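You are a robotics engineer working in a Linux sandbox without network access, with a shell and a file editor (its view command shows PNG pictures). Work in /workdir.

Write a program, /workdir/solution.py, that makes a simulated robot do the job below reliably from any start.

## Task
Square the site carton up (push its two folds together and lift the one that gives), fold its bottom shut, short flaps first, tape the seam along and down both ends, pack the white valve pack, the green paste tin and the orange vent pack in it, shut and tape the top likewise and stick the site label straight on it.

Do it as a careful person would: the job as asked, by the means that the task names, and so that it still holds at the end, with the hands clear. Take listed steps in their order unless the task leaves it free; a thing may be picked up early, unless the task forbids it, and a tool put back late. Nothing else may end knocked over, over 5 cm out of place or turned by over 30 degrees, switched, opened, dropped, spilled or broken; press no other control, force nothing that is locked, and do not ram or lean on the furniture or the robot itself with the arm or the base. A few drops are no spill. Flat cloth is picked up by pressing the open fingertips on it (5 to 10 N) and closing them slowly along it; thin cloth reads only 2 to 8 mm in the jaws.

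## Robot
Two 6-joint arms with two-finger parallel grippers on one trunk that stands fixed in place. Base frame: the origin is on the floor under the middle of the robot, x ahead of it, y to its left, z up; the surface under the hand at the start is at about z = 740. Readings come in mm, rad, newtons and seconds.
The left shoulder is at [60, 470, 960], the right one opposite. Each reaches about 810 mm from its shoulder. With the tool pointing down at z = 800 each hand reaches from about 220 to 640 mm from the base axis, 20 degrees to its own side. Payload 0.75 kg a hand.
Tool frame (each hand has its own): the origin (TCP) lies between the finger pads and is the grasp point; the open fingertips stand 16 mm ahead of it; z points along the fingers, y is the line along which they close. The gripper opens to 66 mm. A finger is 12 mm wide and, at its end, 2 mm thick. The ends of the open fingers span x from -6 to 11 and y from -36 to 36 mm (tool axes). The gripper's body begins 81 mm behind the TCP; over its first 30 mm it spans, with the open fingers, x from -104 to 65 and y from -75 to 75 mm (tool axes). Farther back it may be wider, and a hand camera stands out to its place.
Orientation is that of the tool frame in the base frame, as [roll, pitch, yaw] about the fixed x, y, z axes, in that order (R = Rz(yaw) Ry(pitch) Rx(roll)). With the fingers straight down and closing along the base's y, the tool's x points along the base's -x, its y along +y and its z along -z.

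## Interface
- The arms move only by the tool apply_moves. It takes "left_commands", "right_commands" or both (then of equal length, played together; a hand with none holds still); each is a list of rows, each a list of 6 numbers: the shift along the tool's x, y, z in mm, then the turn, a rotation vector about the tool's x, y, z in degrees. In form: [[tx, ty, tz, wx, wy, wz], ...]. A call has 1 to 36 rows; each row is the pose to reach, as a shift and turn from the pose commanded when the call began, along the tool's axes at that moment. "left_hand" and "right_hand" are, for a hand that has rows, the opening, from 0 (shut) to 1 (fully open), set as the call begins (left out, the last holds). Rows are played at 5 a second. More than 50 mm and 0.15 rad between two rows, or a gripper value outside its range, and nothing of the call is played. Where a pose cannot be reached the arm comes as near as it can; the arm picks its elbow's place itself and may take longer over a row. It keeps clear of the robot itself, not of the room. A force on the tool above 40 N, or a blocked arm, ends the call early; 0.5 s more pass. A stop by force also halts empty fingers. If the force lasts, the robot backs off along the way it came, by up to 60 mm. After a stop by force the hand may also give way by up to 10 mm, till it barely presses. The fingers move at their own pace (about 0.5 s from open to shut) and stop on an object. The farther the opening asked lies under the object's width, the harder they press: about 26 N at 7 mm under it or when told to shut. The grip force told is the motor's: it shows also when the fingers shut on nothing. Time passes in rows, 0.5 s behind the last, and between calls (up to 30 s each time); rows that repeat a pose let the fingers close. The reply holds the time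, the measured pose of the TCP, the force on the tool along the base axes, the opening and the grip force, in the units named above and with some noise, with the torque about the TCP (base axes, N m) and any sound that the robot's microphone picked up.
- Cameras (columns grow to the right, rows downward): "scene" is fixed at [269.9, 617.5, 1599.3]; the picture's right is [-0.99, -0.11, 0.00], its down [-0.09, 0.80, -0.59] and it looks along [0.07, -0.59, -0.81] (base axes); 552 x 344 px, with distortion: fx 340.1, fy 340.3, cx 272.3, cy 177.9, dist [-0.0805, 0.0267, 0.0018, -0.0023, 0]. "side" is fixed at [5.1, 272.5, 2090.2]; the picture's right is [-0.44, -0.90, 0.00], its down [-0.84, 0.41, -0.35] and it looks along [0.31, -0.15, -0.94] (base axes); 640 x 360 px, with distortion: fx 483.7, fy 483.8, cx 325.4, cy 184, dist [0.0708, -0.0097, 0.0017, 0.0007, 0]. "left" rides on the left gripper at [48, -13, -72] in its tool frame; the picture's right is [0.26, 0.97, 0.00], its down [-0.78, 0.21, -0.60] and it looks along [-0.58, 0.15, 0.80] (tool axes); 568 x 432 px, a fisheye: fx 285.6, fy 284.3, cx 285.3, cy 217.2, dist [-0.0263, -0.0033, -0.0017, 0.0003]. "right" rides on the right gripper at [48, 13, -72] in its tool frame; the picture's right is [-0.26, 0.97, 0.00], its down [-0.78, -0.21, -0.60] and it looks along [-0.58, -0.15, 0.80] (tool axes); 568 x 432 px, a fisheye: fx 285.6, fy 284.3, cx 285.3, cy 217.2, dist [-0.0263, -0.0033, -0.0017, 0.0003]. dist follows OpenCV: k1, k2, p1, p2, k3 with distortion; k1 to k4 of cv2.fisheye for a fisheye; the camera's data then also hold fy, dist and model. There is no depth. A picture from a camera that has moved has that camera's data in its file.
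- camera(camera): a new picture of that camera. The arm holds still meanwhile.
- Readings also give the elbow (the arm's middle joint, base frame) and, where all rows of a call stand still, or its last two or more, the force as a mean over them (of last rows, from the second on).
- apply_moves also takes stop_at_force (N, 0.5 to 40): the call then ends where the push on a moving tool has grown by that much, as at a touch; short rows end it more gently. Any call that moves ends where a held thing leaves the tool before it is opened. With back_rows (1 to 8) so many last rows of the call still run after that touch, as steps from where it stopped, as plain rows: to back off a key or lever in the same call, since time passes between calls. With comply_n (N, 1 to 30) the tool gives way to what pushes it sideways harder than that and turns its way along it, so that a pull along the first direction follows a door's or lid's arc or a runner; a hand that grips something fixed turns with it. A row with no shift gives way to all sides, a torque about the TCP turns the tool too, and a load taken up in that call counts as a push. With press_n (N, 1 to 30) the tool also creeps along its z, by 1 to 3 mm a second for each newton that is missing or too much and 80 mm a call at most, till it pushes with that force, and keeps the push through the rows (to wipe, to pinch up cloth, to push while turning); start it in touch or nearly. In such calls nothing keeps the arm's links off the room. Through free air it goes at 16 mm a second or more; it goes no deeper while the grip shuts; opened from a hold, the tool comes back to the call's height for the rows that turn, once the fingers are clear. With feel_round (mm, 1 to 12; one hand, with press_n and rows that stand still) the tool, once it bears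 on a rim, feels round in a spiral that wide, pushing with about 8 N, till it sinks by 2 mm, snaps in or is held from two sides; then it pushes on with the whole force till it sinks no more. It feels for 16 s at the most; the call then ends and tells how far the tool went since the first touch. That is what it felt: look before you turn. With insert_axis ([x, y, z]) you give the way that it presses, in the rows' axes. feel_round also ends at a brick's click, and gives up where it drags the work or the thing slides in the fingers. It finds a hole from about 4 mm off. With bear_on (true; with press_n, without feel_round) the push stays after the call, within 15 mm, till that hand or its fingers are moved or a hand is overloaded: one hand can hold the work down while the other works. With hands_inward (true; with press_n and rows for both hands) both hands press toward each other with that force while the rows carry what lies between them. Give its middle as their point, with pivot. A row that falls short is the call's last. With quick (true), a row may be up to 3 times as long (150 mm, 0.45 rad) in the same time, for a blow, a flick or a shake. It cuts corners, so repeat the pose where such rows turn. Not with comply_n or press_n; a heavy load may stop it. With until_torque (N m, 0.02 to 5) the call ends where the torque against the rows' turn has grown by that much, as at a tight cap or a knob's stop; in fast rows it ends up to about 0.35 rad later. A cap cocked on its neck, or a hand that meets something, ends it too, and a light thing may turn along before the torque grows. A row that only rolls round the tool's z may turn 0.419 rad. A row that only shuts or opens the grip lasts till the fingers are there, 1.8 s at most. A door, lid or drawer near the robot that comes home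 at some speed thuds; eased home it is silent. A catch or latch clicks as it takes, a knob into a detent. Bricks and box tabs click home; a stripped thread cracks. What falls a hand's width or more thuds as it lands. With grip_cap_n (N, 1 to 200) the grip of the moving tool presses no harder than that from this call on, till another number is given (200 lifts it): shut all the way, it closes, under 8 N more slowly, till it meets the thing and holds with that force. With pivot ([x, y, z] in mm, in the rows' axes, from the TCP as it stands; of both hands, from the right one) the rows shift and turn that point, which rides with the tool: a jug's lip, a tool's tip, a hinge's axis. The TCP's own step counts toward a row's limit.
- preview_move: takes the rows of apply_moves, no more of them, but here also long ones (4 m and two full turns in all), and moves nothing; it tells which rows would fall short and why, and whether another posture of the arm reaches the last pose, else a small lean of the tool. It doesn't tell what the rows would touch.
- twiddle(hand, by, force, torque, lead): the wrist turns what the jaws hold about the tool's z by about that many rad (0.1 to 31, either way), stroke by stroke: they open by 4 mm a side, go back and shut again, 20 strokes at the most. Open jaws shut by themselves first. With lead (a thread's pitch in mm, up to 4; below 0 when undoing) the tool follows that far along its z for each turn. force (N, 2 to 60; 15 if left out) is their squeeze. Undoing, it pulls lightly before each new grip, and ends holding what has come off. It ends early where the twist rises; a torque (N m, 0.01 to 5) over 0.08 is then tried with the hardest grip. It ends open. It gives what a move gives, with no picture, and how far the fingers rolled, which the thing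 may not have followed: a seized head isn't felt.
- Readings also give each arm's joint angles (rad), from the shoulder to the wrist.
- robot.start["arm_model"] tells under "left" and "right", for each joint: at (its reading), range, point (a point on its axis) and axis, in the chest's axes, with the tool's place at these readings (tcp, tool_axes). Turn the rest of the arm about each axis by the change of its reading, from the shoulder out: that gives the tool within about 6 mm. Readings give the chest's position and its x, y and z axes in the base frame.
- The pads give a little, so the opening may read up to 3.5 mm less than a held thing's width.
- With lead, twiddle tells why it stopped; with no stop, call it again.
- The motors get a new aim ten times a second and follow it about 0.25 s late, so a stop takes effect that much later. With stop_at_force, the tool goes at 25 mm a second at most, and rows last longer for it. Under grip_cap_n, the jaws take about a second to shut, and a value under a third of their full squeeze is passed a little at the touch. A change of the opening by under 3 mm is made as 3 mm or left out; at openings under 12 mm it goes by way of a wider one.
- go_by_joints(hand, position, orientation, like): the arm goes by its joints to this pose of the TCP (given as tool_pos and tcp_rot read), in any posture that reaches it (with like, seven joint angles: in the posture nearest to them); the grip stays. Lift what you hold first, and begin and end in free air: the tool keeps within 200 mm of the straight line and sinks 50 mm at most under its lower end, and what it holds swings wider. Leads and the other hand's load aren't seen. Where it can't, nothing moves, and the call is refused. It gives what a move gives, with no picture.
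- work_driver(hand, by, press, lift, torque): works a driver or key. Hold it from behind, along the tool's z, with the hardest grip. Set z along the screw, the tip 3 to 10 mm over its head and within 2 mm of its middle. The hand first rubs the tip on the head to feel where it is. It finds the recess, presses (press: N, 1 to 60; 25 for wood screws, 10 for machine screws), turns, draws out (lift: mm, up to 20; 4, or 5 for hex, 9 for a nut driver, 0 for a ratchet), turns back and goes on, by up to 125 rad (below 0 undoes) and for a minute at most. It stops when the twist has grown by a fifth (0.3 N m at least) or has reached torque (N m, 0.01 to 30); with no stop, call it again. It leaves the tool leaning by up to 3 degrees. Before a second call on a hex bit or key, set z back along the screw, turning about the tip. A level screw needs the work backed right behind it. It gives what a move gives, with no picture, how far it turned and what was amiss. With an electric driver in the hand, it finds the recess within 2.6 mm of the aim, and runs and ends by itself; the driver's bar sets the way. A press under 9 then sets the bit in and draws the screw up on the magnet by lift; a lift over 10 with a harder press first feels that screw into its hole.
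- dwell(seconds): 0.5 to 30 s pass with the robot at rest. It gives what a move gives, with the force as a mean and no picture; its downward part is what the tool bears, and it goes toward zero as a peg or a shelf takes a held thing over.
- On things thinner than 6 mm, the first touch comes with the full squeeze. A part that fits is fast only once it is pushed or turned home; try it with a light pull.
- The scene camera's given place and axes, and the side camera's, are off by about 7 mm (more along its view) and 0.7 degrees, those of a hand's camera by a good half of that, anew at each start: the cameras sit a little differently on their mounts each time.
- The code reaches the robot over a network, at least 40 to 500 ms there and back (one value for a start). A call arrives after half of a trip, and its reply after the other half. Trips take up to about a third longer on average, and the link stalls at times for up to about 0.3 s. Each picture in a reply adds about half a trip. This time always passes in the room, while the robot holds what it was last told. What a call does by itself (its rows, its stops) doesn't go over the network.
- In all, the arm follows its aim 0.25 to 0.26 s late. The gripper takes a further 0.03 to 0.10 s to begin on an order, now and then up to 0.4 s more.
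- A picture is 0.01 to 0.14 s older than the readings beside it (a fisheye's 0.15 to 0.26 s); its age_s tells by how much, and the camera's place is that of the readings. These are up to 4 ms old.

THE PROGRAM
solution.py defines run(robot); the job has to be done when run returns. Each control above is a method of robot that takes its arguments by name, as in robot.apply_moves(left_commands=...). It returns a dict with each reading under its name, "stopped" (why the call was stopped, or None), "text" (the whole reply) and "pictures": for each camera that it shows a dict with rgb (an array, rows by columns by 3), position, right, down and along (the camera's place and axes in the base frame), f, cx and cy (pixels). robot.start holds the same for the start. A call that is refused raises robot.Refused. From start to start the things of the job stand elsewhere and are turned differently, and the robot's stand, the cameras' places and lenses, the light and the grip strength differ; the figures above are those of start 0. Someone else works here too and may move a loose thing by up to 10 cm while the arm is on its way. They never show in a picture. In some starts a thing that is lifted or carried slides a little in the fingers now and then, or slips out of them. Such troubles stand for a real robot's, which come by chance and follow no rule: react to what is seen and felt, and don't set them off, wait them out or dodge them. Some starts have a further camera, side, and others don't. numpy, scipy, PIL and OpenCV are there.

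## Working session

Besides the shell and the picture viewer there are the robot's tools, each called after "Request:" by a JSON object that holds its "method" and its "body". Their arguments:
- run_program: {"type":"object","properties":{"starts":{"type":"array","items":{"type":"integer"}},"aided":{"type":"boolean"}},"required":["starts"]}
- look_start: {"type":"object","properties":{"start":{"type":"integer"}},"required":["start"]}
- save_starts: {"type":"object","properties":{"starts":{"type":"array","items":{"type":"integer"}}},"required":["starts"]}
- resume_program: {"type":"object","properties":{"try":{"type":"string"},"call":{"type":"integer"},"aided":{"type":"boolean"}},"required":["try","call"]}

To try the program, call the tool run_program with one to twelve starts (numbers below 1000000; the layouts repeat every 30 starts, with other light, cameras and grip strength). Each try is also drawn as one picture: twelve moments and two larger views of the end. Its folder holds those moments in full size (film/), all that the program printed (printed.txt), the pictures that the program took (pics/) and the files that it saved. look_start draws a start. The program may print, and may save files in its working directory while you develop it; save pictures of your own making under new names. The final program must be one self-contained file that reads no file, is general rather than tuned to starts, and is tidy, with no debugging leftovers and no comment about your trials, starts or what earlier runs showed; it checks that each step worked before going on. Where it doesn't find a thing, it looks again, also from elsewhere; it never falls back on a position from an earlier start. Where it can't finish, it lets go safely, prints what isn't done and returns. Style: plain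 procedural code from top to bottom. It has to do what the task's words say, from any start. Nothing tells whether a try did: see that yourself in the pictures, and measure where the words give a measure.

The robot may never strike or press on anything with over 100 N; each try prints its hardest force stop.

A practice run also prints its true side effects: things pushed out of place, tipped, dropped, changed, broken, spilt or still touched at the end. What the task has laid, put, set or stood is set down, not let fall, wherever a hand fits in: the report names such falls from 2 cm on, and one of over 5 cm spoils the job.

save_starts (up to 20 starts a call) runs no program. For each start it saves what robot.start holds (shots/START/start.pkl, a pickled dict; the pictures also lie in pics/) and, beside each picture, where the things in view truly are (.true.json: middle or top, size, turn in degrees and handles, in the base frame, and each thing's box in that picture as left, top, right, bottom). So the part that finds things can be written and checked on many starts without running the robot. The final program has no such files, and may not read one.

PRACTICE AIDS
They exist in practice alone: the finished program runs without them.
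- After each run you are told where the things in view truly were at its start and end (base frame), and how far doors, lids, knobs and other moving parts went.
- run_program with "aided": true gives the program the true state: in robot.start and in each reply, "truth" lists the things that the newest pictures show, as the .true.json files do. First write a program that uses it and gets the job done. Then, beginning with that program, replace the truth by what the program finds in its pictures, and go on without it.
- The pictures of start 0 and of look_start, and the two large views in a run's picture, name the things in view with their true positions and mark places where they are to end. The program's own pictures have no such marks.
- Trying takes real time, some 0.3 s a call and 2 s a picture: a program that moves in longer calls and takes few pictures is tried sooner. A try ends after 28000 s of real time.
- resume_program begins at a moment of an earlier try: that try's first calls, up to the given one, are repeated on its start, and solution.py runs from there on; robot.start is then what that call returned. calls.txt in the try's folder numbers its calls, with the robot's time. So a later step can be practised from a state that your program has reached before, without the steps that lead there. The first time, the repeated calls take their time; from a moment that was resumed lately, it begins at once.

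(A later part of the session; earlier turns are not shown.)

```bash
cd /workdir && cat src/g_plans.py src/j_square.py
```

```text
# ---------------------------------------------------------------- planning

CARTON = ("carton", "flat carton")
MOVABLE = CARTON + GOODS


def clearance(box, skip=CARTON):
    """How far a carton would be from the other things."""
    return distance(outline(carton_parts(box)), room(("bench", "stand", *skip)))


def plan_stop(B, skip=CARTON):
    return choose(lambda *o: margin(L, [stop_finger(B, *o, 14), stop_finger(B, *o)], ("bench", *skip), 0) + 5,
                  product((0, 15, 30, 42), (1, -1)))


def plan_fork(B, skip=CARTON):
    return choose(lambda lean: margin(R, [fold_fork(B, 0, lean, 12)] + [fold_fork(B, a, lean) for a in (20, 45, 90, 135)],
                                      ("bench", *skip), 24) + 5, product((0, 15, 30)))


def raising(box, K):
    """The carton's poses from lying to standing at K."""
    return [shifted(between(box["K"], K, t), rise * Z)
            for t, rise in ((0, 25), (0.25, 60), (0.5, 55), (0.75, 40), (1, 15), (1, 0))]


def onto_flap(box, side, *grip):
    """The right hand's way onto an upper flap, leaning a little while the fingers have room for that."""
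    pitch = -1 if side == BACK and box["K"][2, 2] > 0.5 else 1
    return [deep_pinch(box, side, *grip, short, pitch * lean) for short, lean in ((108, 20), (68, 16), (38, 7), (0, 0))]


def raising_way(box, K, nearer, *grip):
    """The right hand's ways onto the lying carton, with it to K or nearer than that, and off it."""
    K = shifted(K, nearer * np.array([-0.4, -0.9, 0]))
    entry = onto_flap(box, BACK, *grip)
    return entry, [W @ inv(box["K"]) @ entry[-1] for W in raising(box, K)], onto_flap(carton(K), BACK, *grip)[-2::-1]


def plan_raising(box, K, skip=CARTON):
    return choose(lambda *o: margin(R, sum(raising_way(box, K, *o), []), skip, 36),
                  product((0, 30, 60), (0, 30, -30), (10, 0, 20), (1,)))


def plan_pinch(box, skip=CARTON):
    return choose(lambda *o: margin(L, [backed(end_pinch(box, 0, *o), 55)] + [end_pinch(box, a, *o) for a in (0, 66)], skip, 30),
                  product((20, 12, 28), (-1, 1)))


def plan_near_hold(K, skip=CARTON):
    return choose(lambda *o: margin(L, [on_top(K, -70, 0, 0, *o)], skip, 36), product((45, 55, 65), (1, -1)))


def stroke(pitch):
    """The roller's way along the seam, from the far wall to the near one: x, z and the gun's pitch."""
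    x, z = LENGTH / 2 + 12.5, HEIGHT / 2 + 12.5
    return [(x + 15, -12, pitch), (x, z - 14, pitch), (x - 12.5, z, pitch - 7), (13, z, 62), (-66, z, 50), (-106, z, 32),
            (-x, z - 17, 30), (-x - 25, -12, 28)]


def plan_stroke(K, skip=CARTON):
    def rate(pitch):
        guns = [gun_on(K, *step) for step in stroke(pitch)]
        return min(margin(R, [G @ GUN_GRIP for G in guns], (*skip, "tape gun"), 22),
                   distance(np.vstack([moved(G, GUN_BALLS) for G in guns]), room((*skip, "tape gun"))))

    return choose(rate, product((92, 84, 76)))


def plan_side_hold(K, skip=CARTON):
    guns = [gun_on(K, *step) for step in stroke(92)[3:]]
    passing = np.vstack([moved(G, GUN_BALLS) for G in guns] + [moved(G @ GUN_GRIP, grip_balls(22)) for G in guns])
    return choose(lambda x, *o: margin(L, [on_top(K, x, 55, *o)], skip, 20, passing) + 5,
                  product((0, -25), (-70, -55, -45), (55, 65), (1, -1)))


def rate_work(K, skip=CARTON):
    """How well the carton's upper end can be folded and taped at a place; the rating stops at the first bad step."""
    box = carton(K)
    steps = (lambda: margin(R, [finger_on(box, side, angle, tilt, 4) for side in (FAR, NEAR)
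                                for angle, tilt in ((0, 0), (53, 53), (135, 0))] + [wedge(box, 90)], skip, 34),
             lambda: clearance(carton(K, lower=OPEN if K[2, 3] > BENCH + HEIGHT else SHUT), skip) - 15,
             lambda: plan_pinch(box, skip)[0], lambda: plan_near_hold(K, skip)[0],
             lambda: plan_stroke(K, skip)[0], lambda: plan_side_hold(K, skip)[0])
    return worst(steps)


def worst(steps):
    least = 999.0
    for step in steps:
        least = min(least, step())
        if least < 0:
            break
    return least


def work_places(height):
    """Places for the standing carton, the handiest first."""
    x = max(395, S["edge"] + 125)
    places = product(np.arange(max(365, S["edge"] + 95), 480, 15), range(-230, -100, 15), (-36, -30, -42))
    return [(placed(*p, BENCH + height),)
            for p in sorted(places, key=lambda p: np.hypot(1.5 * (p[0] - x), p[1] + 160) + 3 * abs(p[2] + 35))]


def front_wall(F):
    return F @ pose(-75 * X)


def flat_balls(F):
    return outline(shape("flat carton", F))


def rate_flat(F, K, skip=CARTON):
    """How well the flat carton can be squared at a place and stood up at K."""
    B = front_wall(F)
    return worst((lambda: 15 + at(F, lattice([-186, 186], [-51], [0], 0)[:, :3])[:, 0].min() - S["edge"],
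                  lambda: distance(flat_balls(F), room(("bench", "stand", *skip))), lambda: clearance(lying(B, 135), skip),
                  lambda: plan_stop(B, skip)[0], lambda: plan_fork(B, skip)[0],
                  lambda: min(clearance(carton(W), skip) for W in raising(lying(B, 90), K)[1:4]),
                  lambda: plan_raising(lying(B, 90), K, skip)[0]))


def clear_slide(F, G, skip):
    things = room(("bench", "stand", *skip))
    keep = min(12.0, distance(flat_balls(F), things) - 2)
    return distance(np.vstack([flat_balls(between(F, G, t)) for t in (0.2, 0.4, 0.6, 0.8, 1)]), things) >= keep


def slides(F, nearest=385):
    """Places to slide the flat carton to, the nearest first."""
    shifts = sorted(product(range(-210, 211, 15), repeat=2), key=lambda d: np.hypot(*d))
    return [(shifted(F, [*d, 0]),) for d in shifts if nearest < F[0, 3] + d[0] < 540 and -330 < F[1, 3] + d[1] < -40]


def plan_flat(F, K, skip):
    """A place to square the flat carton at without turning it."""
    return choose(lambda G: rate_flat(G, K, skip) if clear_slide(F, G, skip) else -99.0, slides(F), 17)


def on_flat(F, hand, along, tilt, heading):
    """Open fingertips on the flat carton; the tool points along a heading, tilted from upright."""
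    way = np.array([cosd(heading), sind(heading), 0])
    return tip_at(at(F, [along, 0, 9 + 5 * sind(tilt)]), axes(way * sind(tilt) - Z * cosd(tilt), x=-way))


def plan_press(hand, places, alongs):
    """Poses for a hand that stays on one spot of the flat carton through some places."""
    def way(along, tilt):
        heading = np.degrees(np.arctan2(*(at(places[-1], along * X) - SHOULDER[hand][:3, 3])[1::-1]))
        return [on_flat(F, hand, along, tilt, heading) for F in places]

    rating, option = choose(lambda *o: margin(hand, way(*o), ("bench", *CARTON), 66),
                            ((along, tilt) for tilt in (0, 15, 30) for along in alongs), 12)
    return rating, way(*option)


def turning(F, by):
    return [turned(F, F[:3, 3], by * t * Z) for t in np.linspace(0, 1, 5)]


def plan_turn(F, by, skip):
    """A place where both hands can turn the flat carton."""
    def rate(G):
        return worst((lambda: distance(np.vstack([flat_balls(W) for W in turning(G, by)]), room(("bench", "stand", *skip))),
                      lambda: 99 if clear_slide(F, G, skip) else -99,
                      lambda: plan_press(L, turning(G, by), (-120, -150))[0], lambda: plan_press(R, turning(G, by), (100,))[0]))

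    return choose(rate, slides(F, S["edge"] + 70), 12)


DIAGONAL = unit([LENGTH, -WIDTH, 0])


def flipping(K, spin, x, y):
    """The carton's poses as it is lifted, rolled over about its diagonal above (x, y) and set down there."""
    high = placed(np.clip(x, 390, 425), y, yaw_of(K) + spin, 985)
    rolls = [turned(high, at(high, -20 * Z), a * high[:3, :3] @ DIAGONAL) for a in (0, 45, 90, 135, 180)]
    down = pose([x, y, BENCH + HEIGHT / 2], rolls[-1][:3, :3])
    return [K, shifted(K, 40 * Z)] + rolls + [shifted(down, 45 * Z), down]


def plan_edge(hand, poses, skip=CARTON):
    """A hand's way onto an edge of the carton, round with it and off it."""
    def way(tilt, sense, skew):
        held = [on_edge(K, SIDE[hand], tilt * share, sense, skew)
                for K, share in zip(poses, (1, 1, 0.7, 0.35, 0, -0.35, -0.7, -1, -1))]
        return [backed(held[0], 50)] + held + [backed(held[-1], 50)]

    rating, option = choose(lambda *o: margin(hand, way(*o), skip, 44), product((35, 25), (-1, 1), (0, -12, 12)))
    return rating, way(*option)


def upright(K):
    """The same carton's frame with z up and x pointing away from the robot's left."""
    K = K @ spun(180 * X) if K[2, 2] < 0 else K
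    return K @ spun(180 * Z) if abs(wrap(yaw_of(K) + 45)) > 90 else K


def plan_flip(K, skip=CARTON):
    def rate(*option):
        poses = flipping(K, *option)
        return worst((lambda: min(clearance(carton(W, SHUT), skip) for W in poses[1:]) - 5,
                      lambda: plan_edge(R, poses, skip)[0], lambda: plan_edge(L, poses, skip)[0],
                      lambda: plan_shift(carton(upright(poses[-1])), placed(*K[:2, 3], -36, BENCH + HEIGHT / 2), skip)[0]))

    options = product((-10, 0, -20, 10), max(400, S["edge"] + 95) + np.array([0, -15, 15]), (-130, -100, -160, -190))
    return choose(rate, sorted(options, key=lambda o: abs(o[0] + 10) + abs(o[2] + 130) / 3))


def plan_shift(box, K, skip=CARTON):
    """The right hand's ways onto a long flap, with the standing carton to K, and off it."""
    def way(side, *grip):
        entry = onto_flap(box, side, *grip)
        carry = [shifted(between(box["K"], K, t), rise * Z) for t, rise in ((0, 6), (0.33, 6), (0.67, 6), (1, 6), (1, 0))]
        return entry, [W @ inv(box["K"]) @ entry[-1] for W in carry], onto_flap(dict(box, K=K), side, *grip)[-2::-1]

    rating, option = choose(lambda *o: margin(R, sum(way(*o), []), skip, 36), product((FRONT, BACK), (0,), (10, 0), (1, -1)))
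    return rating, way(*option)


def peeling(skew):
    """The left hand's way to the label on the feeder and off with it."""
    return [S["at"]["feeder"] @ pose(d) @ label_grip(skew) for d in ([-40, 0, 75], [0, 0, 75], [-40, 0, 81], [-45, 0, 165])]


def plan_label(K, skip=CARTON):
    shut = as_blocks(carton_parts(carton(K, SHUT, SHUT)))
    return choose(lambda skew: min(margin(L, peeling(skew), (*skip, "feeder"), 24, extra=shut),
                                   margin(L, [laying(K, *step, skew) for step in ((-28, 60), (-44, 6), (-100, 30))], skip, 7)),
                  product((0, 14, -14, 28, -28)))


def plan_packing(skip):
    """A place for packing, far enough to the right for both hands to reach the bench beside it."""
    def rate(K):
        return min(clearance(carton(K, lower=SHUT), skip) - 10, *(margin(R, stowing(K, name)[0], skip, 50) for name in GOODS))

    places = product((-275, -260, -245, -230), max(455, S["edge"] + 130) + np.array([0, 20, -20]), (-55, -65, -45))
    return choose(rate, [(placed(x, y, yaw, BENCH + HEIGHT / 2),) for y, x, yaw in places])[1][0]


def plan_work(height, skip):
    return choose(lambda K: worst((lambda: rate_work(K, skip), lambda: plan_label(K, skip)[0] if height < HEIGHT else 99)),
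                  work_places(height))[1][0]


# ---------------------------------------------------------------- squaring the carton and standing it up

def drag_flat(places, alongs):
    """Lead the flat carton through some places under the open fingertips of one hand or both."""
    ways = {hand: plan_press(hand, places, options)[1] for hand, options in alongs.items()}
    for hand, way in ways.items():
        travel(hand, shifted(way[0], 110 * Z), then=way * (len(ways) == 1), grip={hand: 66 if len(ways) == 1 else 58})
    if not still_there("flat carton", R):
        raise Trouble("the flat carton is no longer where it was")
    press = {hand: -8 * Z for hand in ways}
    follow({hand: [shifted(way[0], 12 * Z)] for hand, way in ways.items()}, 90)
    follow({hand: way[:1] for hand, way in ways.items()}, 30, push={hand: 0 * Z for hand in ways})
    bear(press)
    follow({hand: way[1:] for hand, way in ways.items()}, 45, push=press)
    follow({hand: [shifted(way[-1], (way[-1] - tool(hand))[:3, 3] * [1, 1, 0])] for hand, way in ways.items()}, 30, push=press)
    for hand in ways:
        S["aim"][hand] = joints(hand)
    bear({hand: 0 * Z for hand in ways})
    follow({hand: [shifted(tool(hand), 50 * Z)] for hand in ways}, 70)
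    note("flat carton", places[-1])


def plan_squaring(F, K, skip):
    """The flat carton's way to a place where it can be squared: slid there, or slid, turned and slid again."""
    rating, (G,) = plan_flat(F, K, skip)
    plans = [(rating + 4, [G])]
    for by in np.array([-70, -80, -60]) - yaw_of(F) if rating < 12 else ():
        first, (P,) = plan_turn(F, by, skip)
        Q = turning(P, by)[-1]
        second, (G,) = plan_flat(Q, K, skip)
        plans.append((min(first + 5, second), [P, Q, G]))
    return max(plans, key=lambda plan: plan[0])[1]


def prepare_squaring():
    """Clear the goods and the gun out of the way, and bring the flat carton to where it has room."""
    loose = (*MOVABLE, "tape gun")
    K = S["work"] = plan_work(STILTS, loose)
    zones = [block(placed(K[0, 3] - 10, K[1, 3] + 15, 0), [420, 400, 400]), block(plan_packing(loose), [290, 240, 400])]
    for attempt in range(7):
        F = see("flat carton")
        way = [F] if rate_flat(F, K, loose) > (12 if attempt < 4 else 4) else plan_squaring(F, K, loose)
        swept = [between(a, b, t) for a, b in zip([F] + way, way) for t in (0.25, 0.5, 0.75, 1) if way[0] is not F]
        make_room(zones + [block(W, [410, 290, 400]) for W in swept] + [block(way[-1], [640, 290, 400], [-50, 0, 0])])
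        if way[0] is F:
            return
        if len(way) > 1 and np.hypot(*(way[0] - F)[:2, 3]) < 20:
            drag_flat([between(F, way[1], t) for t in np.linspace(0, 1, 5)], {L: (-120, -150), R: (100,)})
        elif np.hypot(*(way[0] - F)[:2, 3]) > 3:
            drag_flat([F, way[0]], {R: (0, 40, 80)})
    raise Trouble("the flat carton could not be brought to a place with room to square it")


def square_up():
    """Push the two folds together, lift the one that gives and fold it over, so that it springs back square."""
    for low in (2.0, 4.0, 0.5, 3.0):
        B = front_wall(S["at"]["flat carton"])
        stop, (lean,) = plan_stop(B)[1], plan_fork(B)[1]
        travel(L, shifted(stop_finger(B, *stop, 14), 90 * Z), grip={L: 0})
        travel(R, shifted(fold_fork(B, 0, lean, 12), 90 * Z), grip={R: 24})
        if not still_there("flat carton", R):
            raise Trouble("the flat carton is no longer where it was")
        B = front_wall(S["at"]["flat carton"])
        along = B[:3, 0]
        ready = {L: shifted(stop_finger(B, *stop, 12), 1.5 * Z), R: fold_fork(B, 0, lean, 10, low)}
        follow({hand: [shifted(T, 20 * Z), T] for hand, T in ready.items()}, 70)
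        settle(ready, 1)

        def squeeze(newtons):
            return {L: newtons * along, R: -newtons * along}

        def span():
            return (at(tool(R), TIP) - at(tool(L), TIP)) @ along

        follow({L: [stop_finger(B, *stop)], R: [fold_fork(B, 0, lean, 0, low)]}, 15, push=squeeze(0))
        bear(squeeze(6))
        flat_span = span()
        follow({R: [shifted(fold_fork(B, 0, lean, -1, low), 30 * Z)]}, 25, push=squeeze(6))
        for newtons in (12, 18, 24):
            bear(squeeze(newtons))
            if flat_span - span() > 4:
                break
        else:
            bear(squeeze(5))
            follow({R: [fold_fork(B, 0, lean, 0, low)]}, 25, push=squeeze(5))
            bear(squeeze(0))
            follow({hand: [T, shifted(T, 60 * Z)] for hand, T in ready.items()}, 60)
            see("flat carton")
            continue
        bear(squeeze(5))
        del S["at"]["flat carton"], S["room"]["flat carton"]
        note_carton(lying(B, 90))
        for a in np.linspace(15, 45, 4):
            follow({R: [fold_fork(B, a, lean, 0, low)]}, 40, push=squeeze(2))
        for a in np.linspace(50, 80, 4):
            follow({R: [fold_fork(B, a, lean)]}, 40, push={L: along, R: -2 * along - 2 * Z})
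        bear({R: -5 * Z - along})
        follow({L: [stop_finger(B, *stop, 14), shifted(stop_finger(B, *stop, 40), 110 * Z)]}, 80)
        travel(L, PARKED, grip={L: 66})
        fold_over(B, lean, 80, 140)
        return
    raise Trouble("neither fold of the flat carton gave")


def fold_over(B, lean, start, top):
    """With the right fingers astride the top edge, fold the tube over to an angle and let it come back."""
    follow({R: [fold_fork(B, a, lean) for a in np.linspace(start, top, 8)[1:]]}, 40, push={R: -4 * Z})
    follow({R: [fold_fork(B, a, lean) for a in np.linspace(top, 90, 7)[1:]]}, 40, push={R: -3 * Z})
    withdraw(R, 30, 40, 50)


def stand_up():
    """Take the lying tube by its upper near flap and the wall behind that, and stand it with that end up."""
    box = see_carton(S["carton"], play_mm=20)
    if abs(box["shear"]) > 12:
        raise Trouble("the carton is not square")
    rating, option = plan_raising(box, S["work"])
    entry, carrying, leaving = raising_way(box, S["work"], *option)
    carry_carton(box, entry, carrying, leaving)


def pinch(hand):
    if not 1.2 < set_grip(hand, 0, 4, grip_cap_n=200) < 7:
        raise Trouble("the carton's flap was missed")


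def carry_carton(box, entry, carrying, leaving):
    travel(R, entry[0], then=entry + carrying + leaving, grip={R: 36})
    settle({R: entry[0]})
    follow({R: entry[1:]}, 50)
    pinch(R)
    follow({R: carrying[:-1]}, 90)
    follow({R: carrying[-1:]}, 25, push={R: -1.5 * Z})
    set_grip(R, 30)
    note_carton(dict(box, K=carrying[-1] @ inv(entry[-1]) @ box["K"]))
    follow({R: leaving}, 70)


def place_carton(rate, seen=False):
    """See that the standing carton is at a place that is rated well, or else take it to the work place by a long flap."""
    for attempt in range(4):
        box = S["carton"] if seen and attempt == 0 else see_carton(S["carton"])
        off = gap(box["K"], S["work"])
        if rate(box["K"]) > 15 - 4 * attempt or np.hypot(*off[:2]) < 7 and abs(off[5]) < 2.5:
            return box
        carry_carton(box, *plan_shift(box, S["work"])[1])
    raise Trouble("the carton could not be put in place")
```

```bash
cd /workdir && cat src/d_sight.py src/h_look.py dev.py
```

```text
# ---------------------------------------------------------------- fitting shapes to pictures

# Ranges of warmth, redness and lightness, each against the bench's own colour.
COLOURS = {"card": ([0.12, -0.25, -1.7], [1.2, 0.13, 0.6]), "tape": ([0.42, -0.4, -1.5], [1.5, -0.02, 0.8]),
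           "orange": ([0.4, -0.12, -1.5], [1.6, 0.4, 0.6]), "green": ([-0.45, -1.5, -1.5], [0.2, -0.25, 0.8]),
           "blue": ([-1.5, -0.3, -1.5], [-0.3, 0.3, 0.6]), "white": ([-0.3, -0.1, 0.2], [-0.03, 0.15, 2.0]),
           "pale": ([-1.2, -0.15, -0.55], [-0.06, 0.2, 2.0]), "slate": ([-0.35, -0.1, -1.8], [-0.07, 0.15, -0.15]),
           "dark": ([-0.4, -0.25, -4.0], [0.3, 0.25, -0.7])}


def tones(view):
    if "tones" not in view:
        logs = np.log((view["rgb"].astype(np.float32) + 4) / (S["white"][view["name"]] + 4))
        view["tones"] = (logs @ np.array([[0.64, 0.77, 0], [0.13, -1.41, 1], [-0.77, 0.64, 0]])).astype(np.float32)
    return view["tones"]


def likeness(shades, colour):
    low, high = COLOURS[colour]
    return np.clip(np.minimum(shades - low, high - shades) / [0.08, 0.08, 0.2] + 0.5, 0, 1).prod(-1)


def balance(views):
    """Take each camera's colour of the bench as its neutral."""
    points = grid([360, -600, BENCH], 12 * X, 12 * Y, 25, 78)
    for name in {view["name"] for view in views}:
        seen = np.vstack([shades[inside] for view in views if view["name"] == name
                          for shades, inside in [sampled(view, points)]]).astype(np.float32)
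        seen = seen[(seen.min(1) > 60) & (seen.max(1) < 1.45 * seen.min(1))]
        S["white"][name] = np.median(seen, 0)


def uncovered(view):
    """The pixels that show neither of the arms."""
    if "clear" not in view:
        clear = np.ones(view["rgb"].shape[:2], np.uint8)
        balls = view["arms"]
        near = at(inv(view["place"]), balls[:, :3])
        far = np.linalg.norm(near, axis=1)
        shown = (near[:, 2] > 0.3 * far) & (far > 1.3 * balls[:, 3] + 12)
        sizes = view["f"] * (balls[:, 3] + 3.5) / (far if view["model"] == "fisheye" else near[:, 2] + 1e-6) + 2
        for (u, v), size in zip(project(view, balls[shown, :3]), sizes[shown]):
            cv2.circle(clear, (int(u), int(v)), int(size), 0, -1)
        if view["name"] in SIDE:
            clear = cv2.morphologyEx(clear, cv2.MORPH_OPEN, np.ones((25, 25)))
        view["clear"] = clear
    return view["clear"]


def part(T, size, colour, centre=(0, 0, 0), corners=4):
    """A box, or with more corners a cylinder about z: its frame, its outline, its half size and its colour."""
    a = (np.arange(corners) + 0.5) * 360 / corners
    ring = np.column_stack([cosd(a), sind(a)]) * (np.sqrt(2) if corners == 4 else 1.01)
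    return T @ pose(centre), ring * np.array(size[:2]) / 2, np.array(size, float) / 2, colour


def as_blocks(parts):
    return [(inv(T), half) for T, _, half, _ in parts]


def first_hits(eye, points, blocks):
    """For each block and point: at what share of the way from the eye to the point its ray meets the block."""
    back, half = np.array([b[0] for b in blocks]), np.array([b[1] for b in blocks])[:, None]
    start = (back[:, :3, :3] @ eye + back[:, :3, 3])[:, None]
    way = (points - eye) @ back[:, :3, :3].transpose(0, 2, 1) + 1e-9
    a, b = (-half - start) / way, (half - start) / way
    enter, leave = np.minimum(a, b).max(2), np.maximum(a, b).min(2)
    return np.where((enter < leave) & (enter > 0), enter, np.inf)


def rim_points(parts, eye, spacing):
    """Points along the parts' rims as the eye sees them: part numbers, places and directions in each part."""
    out = []
    for k, (T, ring, half, _) in enumerate(parts):
        e = at(inv(T), eye)
        along = np.roll(ring, -1, 0) - ring
        facing = along[:, 1] * (e[0] - ring[:, 0]) > along[:, 0] * (e[1] - ring[:, 1])
        rims = [(np.r_[ring[i], z], np.r_[along[i], 0]) for z in (-half[2], half[2])
                for i in np.flatnonzero(facing != ((e[2] - z) * z > 0))]
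        rims += [(np.r_[ring[i], -half[2]], 2 * half[2] * Z) for i in np.flatnonzero(facing != np.roll(facing, 1))]
        for start, way in rims:
            count = round(np.linalg.norm(way) / spacing + 0.2)
            out += [(k, *(start + way * (i + 0.5) / count), *way) for i in range(count)]
    out = np.array(out).reshape(-1, 7)
    return out[:, 0].astype(int), out[:, 1:4], out[:, 4:]


def carried(parts, index, local):
    frames = np.array([p[0] for p in parts])[index]
    return np.einsum("nij,nj->ni", frames[:, :3, :3], local) + frames[:, :3, 3]


def rim_profiles(parts, view, others, reach, spacing):
    """How much like a rim the picture looks at each step across the visible rims of some parts."""
    eye = view["place"][:3, 3]
    index, local, along = rim_points(parts, eye, spacing)
    points = carried(parts, index, local)
    outward = np.cross(carried(parts, index, local + along) - points, points - eye)
    outward /= np.linalg.norm(outward, axis=1)[:, None] + 1e-9
    outward *= np.sign((outward * (points - carried(parts, index, 0 * local))).sum(1))[:, None]
    hits = first_hits(eye, points + 3 * outward, as_blocks(parts) + others)
    hits[index, np.arange(len(index))] = np.inf
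    pixels = project(view, points)
    keep = (hits.min(0) > 1.004) & in_picture(view, pixels, reach + 3) & (points[:, 2] > BENCH - 3)
    if not keep.any():
        return None
    index, local, pixels, hits = index[keep], local[keep], pixels[keep], hits[:len(parts), keep]
    run = project(view, carried(parts, index, local + 0.01 * along[keep])) - pixels
    run /= np.linalg.norm(run, axis=1)[:, None] + 1e-9
    normal = run[:, ::-1] * [1, -1]
    normal *= np.sign((normal * (project(view, (points + outward)[keep]) - pixels)).sum(1))[:, None]
    line = pixels[:, None] + np.arange(-reach - 2.5, reach + 3)[None, :, None] * normal[:, None]
    shades = sum(cv2.remap(tones(view), *(line + side * run[:, None]).astype(np.float32).transpose(2, 0, 1),
                           cv2.INTER_LINEAR) for side in (-1.5, -0.5, 0.5, 1.5)) / 4
    clear = cv2.remap(uncovered(view), *line.astype(np.float32).transpose(2, 0, 1), cv2.INTER_NEAREST)
    colours = np.array([p[3] for p in parts])
    like = np.zeros(clear.shape)
    for colour in set(colours[index]):
        like[colours[index] == colour] = likeness(shades[colours[index] == colour], colour)
    step = np.linalg.norm((shades[:, 3:-2] - shades[:, 2:-3] + 0.5 * (shades[:, 4:-1] - shades[:, 1:-4])) * [2, 2, 1], axis=2)
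    inner, outer = (like[:, :-5] + like[:, 1:-4]) / 2, (like[:, 4:-1] + like[:, 5:]) / 2
    free = ~(np.isfinite(hits) & (colours[:, None] == colours[index])).any(0)
    gate = np.where(free[:, None], 0.15 + 0.15 * inner + 0.7 * np.maximum(inner - outer, 0), 0.5 * inner)
    seen = (clear[:, :-5] & clear[:, 5:]) > 0
    shown = seen[:, reach]
    return dict(index=index[shown], local=local[shown], pixels=pixels[shown], normal=normal[shown], free=free[shown],
                step=step[shown], score=(gate * step / (step + 0.15) * seen)[shown])


def fit(shape, guess, spread, views, skip=(), doubt=15.0, spacing=12.0):
    """Adjust the numbers of a shape till its rims lie on those in the pictures.

    Returns the numbers, the share of the outline that was found, and how far each number may be off."""
    guess, spread = np.array(guess, float), np.array(spread, float)
    numbers, others, found, sure = guess.copy(), room(("bench", "stand", *skip)), 0.0, np.diag(spread ** -2.0)
    for span in [d for d in (doubt, doubt, doubt / 2, doubt / 4) if d > 4] + [3.0, 3.0]:
        parts, rows = shape(numbers), []
        nudged = [shape(numbers + d) for d in np.eye(len(numbers)) * 0.05]
        for view in views:
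            scale = view["f"] / np.linalg.norm(parts[0][0][:3, 3] - view["place"][:3, 3])
            reach = int(np.clip(span * scale, 3, 30))
            rim = rim_profiles(parts, view, others, reach, spacing)
            if not rim or not len(rim["index"]):
                continue
            n, step = np.arange(len(rim["index"])), rim["step"]
            peak = (step >= np.roll(step, 1, 1)) & (step >= np.roll(step, -1, 1))
            peak[:, [0, -1]] = False
            score = rim["score"] * peak * np.exp(-0.5 * np.linspace(-1, 1, 2 * reach + 1) ** 2)
            best = np.clip(score.argmax(1), 1, 2 * reach - 1)
            a, b, c = (step[n, best + i] for i in (-1, 0, 1))
            miss = best - reach + np.clip(0.5 * (a - c) / (a - 2 * b + c - 1e-9), -0.5, 0.5)
            slope = [((project(view, carried(p, rim["index"], rim["local"])) - rim["pixels"]) * rim["normal"]).sum(1) * 20
                     for p in nudged]
            noise = np.hypot(0.6, 0.8 * scale)
            rows.append(np.column_stack([miss / noise, score[n, best], rim["free"], np.full(len(n), reach / noise / 3),
                                         np.array(slope).T / noise]))
        if not rows:
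            return numbers, 0.0, spread
        rows = np.vstack(rows)
        miss, strength, free, wide, slope = *rows[:, :4].T, rows[:, 4:]
        change = np.zeros(len(numbers))
        for tighten in (3, 2, 1, 1, 1):
            weight = 0.3 * strength / (1 + ((miss - slope @ change) / (tighten * wide)) ** 2) ** 2
            sure = slope.T @ (slope * weight[:, None]) + np.diag(spread ** -2.0)
            change = np.linalg.solve(sure, slope.T @ (miss * weight) + (guess - numbers) / spread ** 2)
        numbers = numbers + change
        found = (free * (strength > 0.25) * (np.abs(miss - slope @ change) < 2)).sum() / (free.sum() + 3)
    return numbers, found, np.sqrt(np.diag(np.linalg.inv(sure)))


# ---------------------------------------------------------------- looking again

def vantage(hand, target, away, bearing=0.0):
    """A tool pose from which a hand's camera sees a point past the fingers; the bearing counts from the arm's own."""
    radial = np.degrees(np.arctan2(*(target - SHOULDER[hand][:3, 3])[1::-1]))
    beside = arm_balls(other(hand), S["aim"][other(hand)])

    def stand(farther, aside, slope, roll):
        heading = radial + bearing + aside
        way = np.array([cosd(slope) * cosd(heading), cosd(slope) * sind(heading), -sind(slope)])
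        rotation = axes(way, x=-Z) @ turn(roll * Z) @ turn(17 * Y)
        return pose(target - way * (away + farther) - rotation @ S["mount"][hand][:3, 3], rotation)

    rating, option = choose(lambda *o: margin(hand, [stand(*o)], beside=beside),
                            product((0, 60, 130), (0, 20, -20, 40, -40), (55, 45, 65, 35), (0, 50, -50)), 35)
    return stand(*option) if rating > 10 else None


def peer(hand, target, away=380.0, bearing=0.0):
    """A list with one picture of a point, or an empty one if the hand cannot get a sight of it."""
    T = vantage(hand, np.asarray(target, float), away, bearing)
    if T is None:
        return []
    travel(hand, T, grip={hand: 66})
    return [look(hand)]


def see(name, hands=(L, R)):
    """Find a thing anew, near where it last was: first from close by, then from farther off and from other sides."""
    for away, bearing in ((300, 0), (420, 35), (480, -35)):
        target = at(S["at"][name], 30 * Z)
        views = [view for hand in hands for view in peer(hand, target, away + 100 * (name == "flat carton"), bearing)]
        if views and find(name, views, S["at"][name], 150 if away < 450 else 300):
            return S["at"][name]
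    raise Trouble(f"the {name} was not found again")


def still_there(name, hand):
    """Whether a last look from close by shows a thing where it was seen; small differences are taken over."""
    T = S["at"][name]
    numbers, share, _ = fit(lambda p: shape(name, placed(*p)), [*T[:2, 3], yaw_of(T)],
                            [5, 5, 0.01 if name == "paste tin" else 3], [look(hand)], [name], 8, 8)
    if share < 0.35 or np.hypot(*(numbers[:2] - T[:2, 3])) > 12:
        return False
    note(name, placed(*numbers))
    return True


def note_carton(box):
    S["carton"], S["room"]["carton"] = box, as_blocks(carton_parts(box))
    return box


def fit_carton(box, views, play_mm=15.0, flaps=(10, 10, 10, 10)):
    """Fit the carton to some pictures, where it may have moved by some mm and its upper flaps by some degrees."""
    K = box["K"]

    def varied(p):
        shear = box["shear"] + p[4]
        sink = 75 * (cosd(shear) - cosd(box["shear"])) * (K[2, 2] < 0.5)
        return carton(shifted(turned(K, K[:3, 3], p[3] * Z), p[:3] + sink * Z), box["upper"] + p[5:9], box["lower"] + p[9:], shear)

    loose = np.where(box["lower"] < 60, 6.0, 0.01)
    spread = [play_mm, play_mm, 1.0, play_mm / 2, 8.0 if loose.min() > 1 else 0.01, *np.maximum(flaps, 0.01), *loose]
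    numbers, share, _ = fit(lambda p: carton_parts(varied(p)), np.zeros(13), spread, views, CARTON, play_mm)
    return varied(numbers), share


def sweep_for_carton(box, views):
    """Fits of the carton that start from the likeliest places around where it last was."""
    K, lies = box["K"], box["K"][2, 2] < 0.5
    size = (LENGTH, 2 * STILTS) if lies else (LENGTH, WIDTH)
    top = WIDTH if lies else K[2, 3] - BENCH + 50
    slices = [((*size, 1), "card", (0, 0, z), 4) for z in (5, top / 2, top)]
    places = spot(slices, views, K[:3, 3], np.full(2, 170), list(yaw_of(K) + np.arange(-88, 89, 8)))
    return [fit_carton(dict(box, K=shifted(turned(K, K[:3, 3], (yaw - yaw_of(K)) * Z), np.r_[x, y, K[2, 3]] - K[:3, 3])), views, 30)
            for _, (x, y, yaw) in places]


def see_carton(box, moving=(L, R), play_mm=15.0, flaps=(10, 10, 10, 10)):
    """Look at the carton, which should be about as given. The hands that are not moving look from where they are."""
    note_carton(box)
    for bearing in (0, 30, -30):
        views = [view for hand in SIDE for view in (peer(hand, box["K"][:3, 3], 400, bearing * SIDE[hand])
                                                    if hand in moving else [look(hand)])]
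        tries = [fit_carton(box, views, play_mm, flaps)]
        if tries[0][1] < 0.6 and len(moving) == 2:
            tries += sweep_for_carton(box, views)
        seen, share = max(tries, key=lambda t: t[1])
        if share > 0.45:
            return note_carton(seen)
    raise Trouble("the carton does not look as it should")
"""development harness: loads src/*.py into one namespace, logs calls, saves checkpoints for resume"""
import glob, pickle, os, json, sys, time, traceback
for _f in sorted(glob.glob('/workdir/src/*.py')):
    exec(compile(open(_f).read(), _f, 'exec'), globals())
np.set_printoptions(precision=1, suppress=True, linewidth=200)
NM={'flat carton':'site carton','feeder':'site label','tape gun':'blue tape gun','leaflet':'carton leaflet','valve pack':'white valve pack','paste tin':'green paste tin','vent pack':'orange vent pack'}
LOG=[None]
def log(*a):
    s=' '.join(f'{x:.1f}' if isinstance(x,float) else str(x) for x in a)
    if LOG[0]: LOG[0].write(f"{S['robot'].n:4d} {s}\n"); LOG[0].flush()
    else: print(s)
SKIP=('play','follow','swing','g','bear','set_grip','where','<lambda>','<listcomp>','go','run','settle','look','<module>','wrapped')
def where():
    return '/'.join([f.name for f in traceback.extract_stack() if f.name not in SKIP and '/workdir/src' in f.filename][-2:])
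class Counted:
    def __init__(s, robot, n=0): s.r = robot; s.n = n; s.start = robot.start; s.Refused = robot.Refused; s.truth = {}; s.note(robot.start); s.fresh=[]
    def note(s, r):
        for t in r.get('truth') or []: s.truth[t['name']] = dict(t, call=s.n)
    def __getattr__(s, k):
        f = getattr(s.r, k)
        def g(**kw):
            s.n += 1; os.makedirs('replies',exist_ok=True)
            if s.n<=REPLAY[1]:
                src=os.path.realpath(f'/workdir/runs/{REPLAY[0]}/replies/{s.n}.pkl'); kind,r=pickle.load(open(src,'rb')); os.symlink(src,f'replies/{s.n}.pkl')
                assert kind==k,f'replay differs at {s.n}: {kind} was recorded, {k} is asked'
            else:
                r = f(**kw); r={a:b for a,b in r.items() if a!='pictures' or k=='camera'}; pickle.dump((k,r),open(f'replies/{s.n}.pkl','wb'))
            s.note(r); s.fresh = r.get('truth') or s.fresh
            if r.get('stopped'): log('  [stopped:', r['stopped'][:90], where(), ']')
            extra = [l[:150] for l in r.get('text', '').split('\n') if l and not l.startswith(('clock', 'left_', 'right_', 'chest', 'taken', 'left joints', 'right joints','stop','heard: rip'))]
            if extra: log('  [', extra, where(), ']')
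            fr=[x for x in traceback.extract_stack() if '/workdir/src' in x.filename and x.name not in SKIP]
            t=f"{s.n} {k[:6]} {fr[-1].name if fr else ''}:{fr[-1].lineno if fr else ''} "+(kw.get('camera') or '')
            for h in SIDE:
                if h+'_commands' in kw: t+=f" {h[0].upper()}{len(kw[h+'_commands'])} {np.array(r[h+'_tool_pos']).round()} F{np.array(r[h+'_force']).round()} w{r[h+'_grip_width']}"
            open('trace.txt','a').write(t+' '+' '.join(l for l in r.get('text','').split('\n') if l.startswith('heard'))+'\n')
            return r
        return g
REPLAY=['',0]
def live(): return S['robot'].n>=REPLAY[1]
def checkpoint(name):
    r = S['robot']; d = {k: v for k, v in S.items() if k != 'robot'}; tr = os.path.basename(os.getcwd())
    pickle.dump((d, r.n, r.truth, tr), open(f'/workdir/state/{name}.pkl', 'wb')); log('CHECKPOINT', name, tr, r.n)
def offline(name):
    import types
    d, n, truth, tr = pickle.load(open(f'/workdir/state/{name}.pkl', 'rb')); S.update(d); S['robot']=types.SimpleNamespace(truth=truth,n=n,tr=tr); return truth
def restore(robot, name):
    truth=offline(name); S['robot'] = Counted(robot, S['robot'].n); S['robot'].truth = {**truth, **S['robot'].truth}
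def surveyed(n):
    T=offline(f'cal{n}'); S.update(pickle.load(open(f'/workdir/data/found{n}.pkl','rb')))
    for h in SIDE: carry(h)
    return T
def startno(): return int(os.getcwd().split('start')[-1].split('_')[0])
def tru(name): return S['robot'].truth[name]
def truthpose(T,name):
    t=T.get(NM[name])
    if not t: return None
    G=placed(*t['centre'][:2],t['yaw'])
    return {'flat carton':G@pose(75*X),'feeder':G@spun(90*Z),'leaflet':G@spun(90*Z)@pose(-96*X)}.get(name,G)
def frame_fit():
    """rigid map from the truth's frame to mine, from the things found in the survey"""
    P=[(truthpose(S['robot'].truth,n)[:3,3],S['at'][n][:3,3]) for n in THINGS if n!='leaflet' and NM[n] in S['robot'].truth]
    a,b=np.array(P).transpose(1,0,2)
    S['frame']=placed(*least_squares(lambda p:(at(placed(*p,0),a)-b)[:,:2].ravel(),np.zeros(3),loss='soft_l1').x,0)
def mine(p): return at(S.get('frame',np.eye(4)),p)
def peek(cams=('scene',)):
    for c in cams: S['robot'].camera(camera=c)
def carton_error(box,age=4):
    """truth minus model: shift, turn, true upper flaps, true shear"""
    T=S['robot'].truth; H={(s,e):hinge(box,s,e)[:3,3] for s in range(4) for e in(1,-1)}; a=[]; b=[]; up=np.full(4,np.nan); low=up.copy()
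    for n,t in T.items():
        if n.endswith('flap') and t['call']>=S['robot'].n-age:
            p=mine(t['pivot']); k=min(H,key=lambda k:np.linalg.norm(H[k]-p)); a.append(H[k]); b.append(p); (up if k[1]>0 else low)[k[0]]=t['now']
    if len(a)<3: return None
    a,b=np.array(a),np.array(b); Rm=Rotation.align_vectors(b-b.mean(0),a-a.mean(0))[0].as_matrix()
    d=b.mean(0)+Rm@(box['K'][:3,3]-a.mean(0))-box['K'][:3,3]
    w=[T[k] for k in('site carton left wall','site carton right wall') if k in T]
    return d,angles(Rm),up,low,max(w,key=lambda t:t['call'])['now']-90
def true_K(box):
    e=carton_error(box); return pose(box['K'][:3,3]+e[0],turn(e[1])@box['K'][:3,:3])
def carton_report(box,label=''):
    e=carton_error(box); K=box['K']
    if e: log(label,'K',K[:3,3].round(),round(yaw_of(K)),'err',e[0],e[1],'upper',box['upper'].round(),'true',e[2].round(),'shear %.0f/%.0f'%(box['shear'],e[4]))
    else: log(label,'K',K[:3,3].round(),round(yaw_of(K)),'upper',box['upper'].round(),'shear %.0f'%box['shear'])
def gun_true():
    t=tru('blue tape gun'); R0=(tool(R)@inv(S['in hand'][2]))[:3,:3]; c=np.array(t['centre']); h=np.array(t['handles'][0])-c
    def res(w):
        M=turn(w)@R0
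        return np.r_[(M@[-93,-18,0]-h)/0.5,(np.degrees(np.arccos(np.clip(M[2,2],-1,1)))-t['tilt'])/0.4,wrap(yaw_of(M)-t['yaw'])*np.hypot(*M[:2,0])/0.4,w/50]
    return S['frame']@pose(c,turn(least_squares(res,np.zeros(3)).x)@R0)@pose(-29*Z)
def wrap_fn(name,after):
    f=globals()[name]
    def wrapped(*a,**k):
        r=f(*a,**k)
        try: after(r,*a,**k)
        except Exception as e: log('   (report failed',name,repr(e)[:80],')')
        return r
    globals()[name]=wrapped
def spy(*names):
    """after each live move made directly by these functions, take a picture and log the truth"""
    def after(r,paths,*a,**k):
        fr=[x for x in traceback.extract_stack() if '/workdir/src' in x.filename and x.name not in SKIP]
        if fr[-1].name not in names: return
        if not live() and pickle.load(open(f"/workdir/runs/{REPLAY[0]}/replies/{S['robot'].n+1}.pkl",'rb'))[0]!='camera': return
        peek(); T=S['robot'].truth; t=T['site carton']; e=carton_error(S['carton'],0) if 'carton' in S and fr[-1].name!='square_up' else None
        s=f"   {fr[-1].name}:{fr[-1].lineno}"+''.join(f" {h[0].upper()} lag{gap(forward(h,S['aim'][h]),tool(h))[:3]} F{force(h).round()} w{opening(h)}" for h in paths)
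        w=max((T[k] for k in('site carton left wall','site carton right wall')),key=lambda t:t['call'])['now']
        if e and fr[-1].name!='fold_over': s+=f" K{e[0].round()}{e[1].round()} up{e[2].round()} sh{e[4]:.0f}"
        else: s+=f" C{t['centre']} y{t['yaw']} t{t['tilt']} wall {w}"
        if S.get('in hand',(0,0))[1]=='tape gun' and 'carton' in S and T['blue tape gun']['call']==S['robot'].n:
            K=true_K(S['carton']) if e else S['carton']['K']; G=inv(K)@gun_true(); s+=f" roller{at(G,ROLLER)} pitch {np.degrees(np.arctan2(-G[2,0],G[2,1])):.0f} yaw {np.degrees(np.arcsin(G[1,0])):.0f} rips {S['rips']}"
        log(s)
    wrap_fn('play',after)
def watch():
    def a_fit(r,box,views,*a,**k):
        S['share']=r[1]; pickle.dump((box,[{k:v for k,v in w.items() if k not in('tones','clear')} for w in views],a,k,{k:v for k,v in S.items() if k!='robot'},S['robot'].truth,S['robot'].n),open(f"fit{S['robot'].n}.pkl",'wb'))
    wrap_fn('fit_carton',a_fit)
    wrap_fn('see_carton',lambda r,*a,**k:carton_report(r,f"{where().split('/')[-1]} share {S['share']:.2f}"))
    def a_see(r,name,*a,**k):
        T=S['at'][name]; G=truthpose(S['robot'].truth,name) if S['robot'].fresh else None
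        log(where().split('/')[-1],name,r is not False,T[:2,3].round(),round(yaw_of(T)),*(('err',(mine(G[:3,3])-T[:3,3])[:2],float(wrap(yaw_of(S['frame']@G)-yaw_of(T),180))) if G is not None else ()))
    wrap_fn('see',a_see); wrap_fn('still_there',a_see)
    def a_gun(r,*a):
        G=tool(R)@inv(S['in hand'][2]); log('held gun',r,'off grip',gap(GUN_GRIP,S['in hand'][2]),*(('roller err',at(gun_true(),ROLLER)-at(G,ROLLER)) if S['robot'].fresh else ()))
    wrap_fn('see_held_gun',a_gun)
def go(robot,first=0,last=99,tag='s',source=None,before=None,replay=('',0)):
    """run the steps first..last with a checkpoint after each"""
    REPLAY[:]=replay; n=startno(); LOG[0]=open('log.txt','w'); globals()['print']=log
    if first==0: begin(Counted(robot))
    elif source=='cal':
        surveyed(n); t=S['robot']; S['robot']=Counted(robot,t.n); S['robot'].truth=t.truth; frame_fit()
    else: restore(robot,source or f'{tag}{n}_{first}')
    watch()
    if before: before()
    for k in range(first,min(last+1,len(STEPS))):
        log('==',k,STEPS[k][0],'t=%.0f'%S['reply']['clock'])
        try: (attempt if 'attempt' in globals() else lambda f:f())(STEPS[k][1])
        except Exception as e:
            log('FAILED',repr(e),' < '.join(f'{f.name}:{f.lineno}' for f in traceback.extract_tb(e.__traceback__)[::-1] if f.name!='wrapped')); peek(); return
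        if k==0 and S['robot'].truth: frame_fit()
        checkpoint(f'{tag}{n}_{k+1}')
    log('END t=%.0f'%S['reply']['clock'])
def why(hand,poses,skip=(),width=None):
    out=[]
    for T in poses:
        q=inverse(hand,T)
        if q is None: out.append('far'); continue
        b=arm_balls(hand,q,width); d={n:distance(b,bl) for n,bl in S['room'].items() if n not in skip}
        j=np.argmin(np.minimum(q-LOW,HIGH-q)); d[f'ease(q{j+1},q3={np.degrees(q[2]):.0f},q5={np.degrees(q[4]):.0f})']=3*ease(q); n=min(d,key=d.get); out.append(f'{n}:{d[n]:.0f}')
    return ' '.join(out)
def survey_views(n):
    T=offline(f'cal{n}'); V=pickle.load(open(f'/workdir/data/views{n}.pkl','rb')); S['white']={}
    for v in V:
        if 'arms' not in v: v['arms']=np.vstack([arm_balls(h,v['read']+S['offset'][h] if v['name']==h else PARKED,66) for h in SIDE])
    balance(V); return T,V
def draw(view,parts,zoom=1,others=[]):
    im=view['rgb'][:,:,::-1].copy(); im[uncovered(view)==0]//=2; im[uncovered(view)==0,0]+=50; im=cv2.resize(im,None,fx=zoom,fy=zoom,interpolation=cv2.INTER_CUBIC)
    r=rim_profiles(parts,view,others,3,6.)
    if r:
        for p,f in zip(r['pixels'],r['free']): cv2.circle(im,tuple(int(x) for x in (p+.5)*zoom),1,(0,255,0) if f else (255,0,255),-1)
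    return cv2.rotate(im,cv2.ROTATE_180)
def sheet(ims,cols=3,w=480,out='/workdir/view/a.png'):
    sys.path.insert(0, '/workdir/tools'); from mont import mont
    mont(ims, out, cols, w)
```

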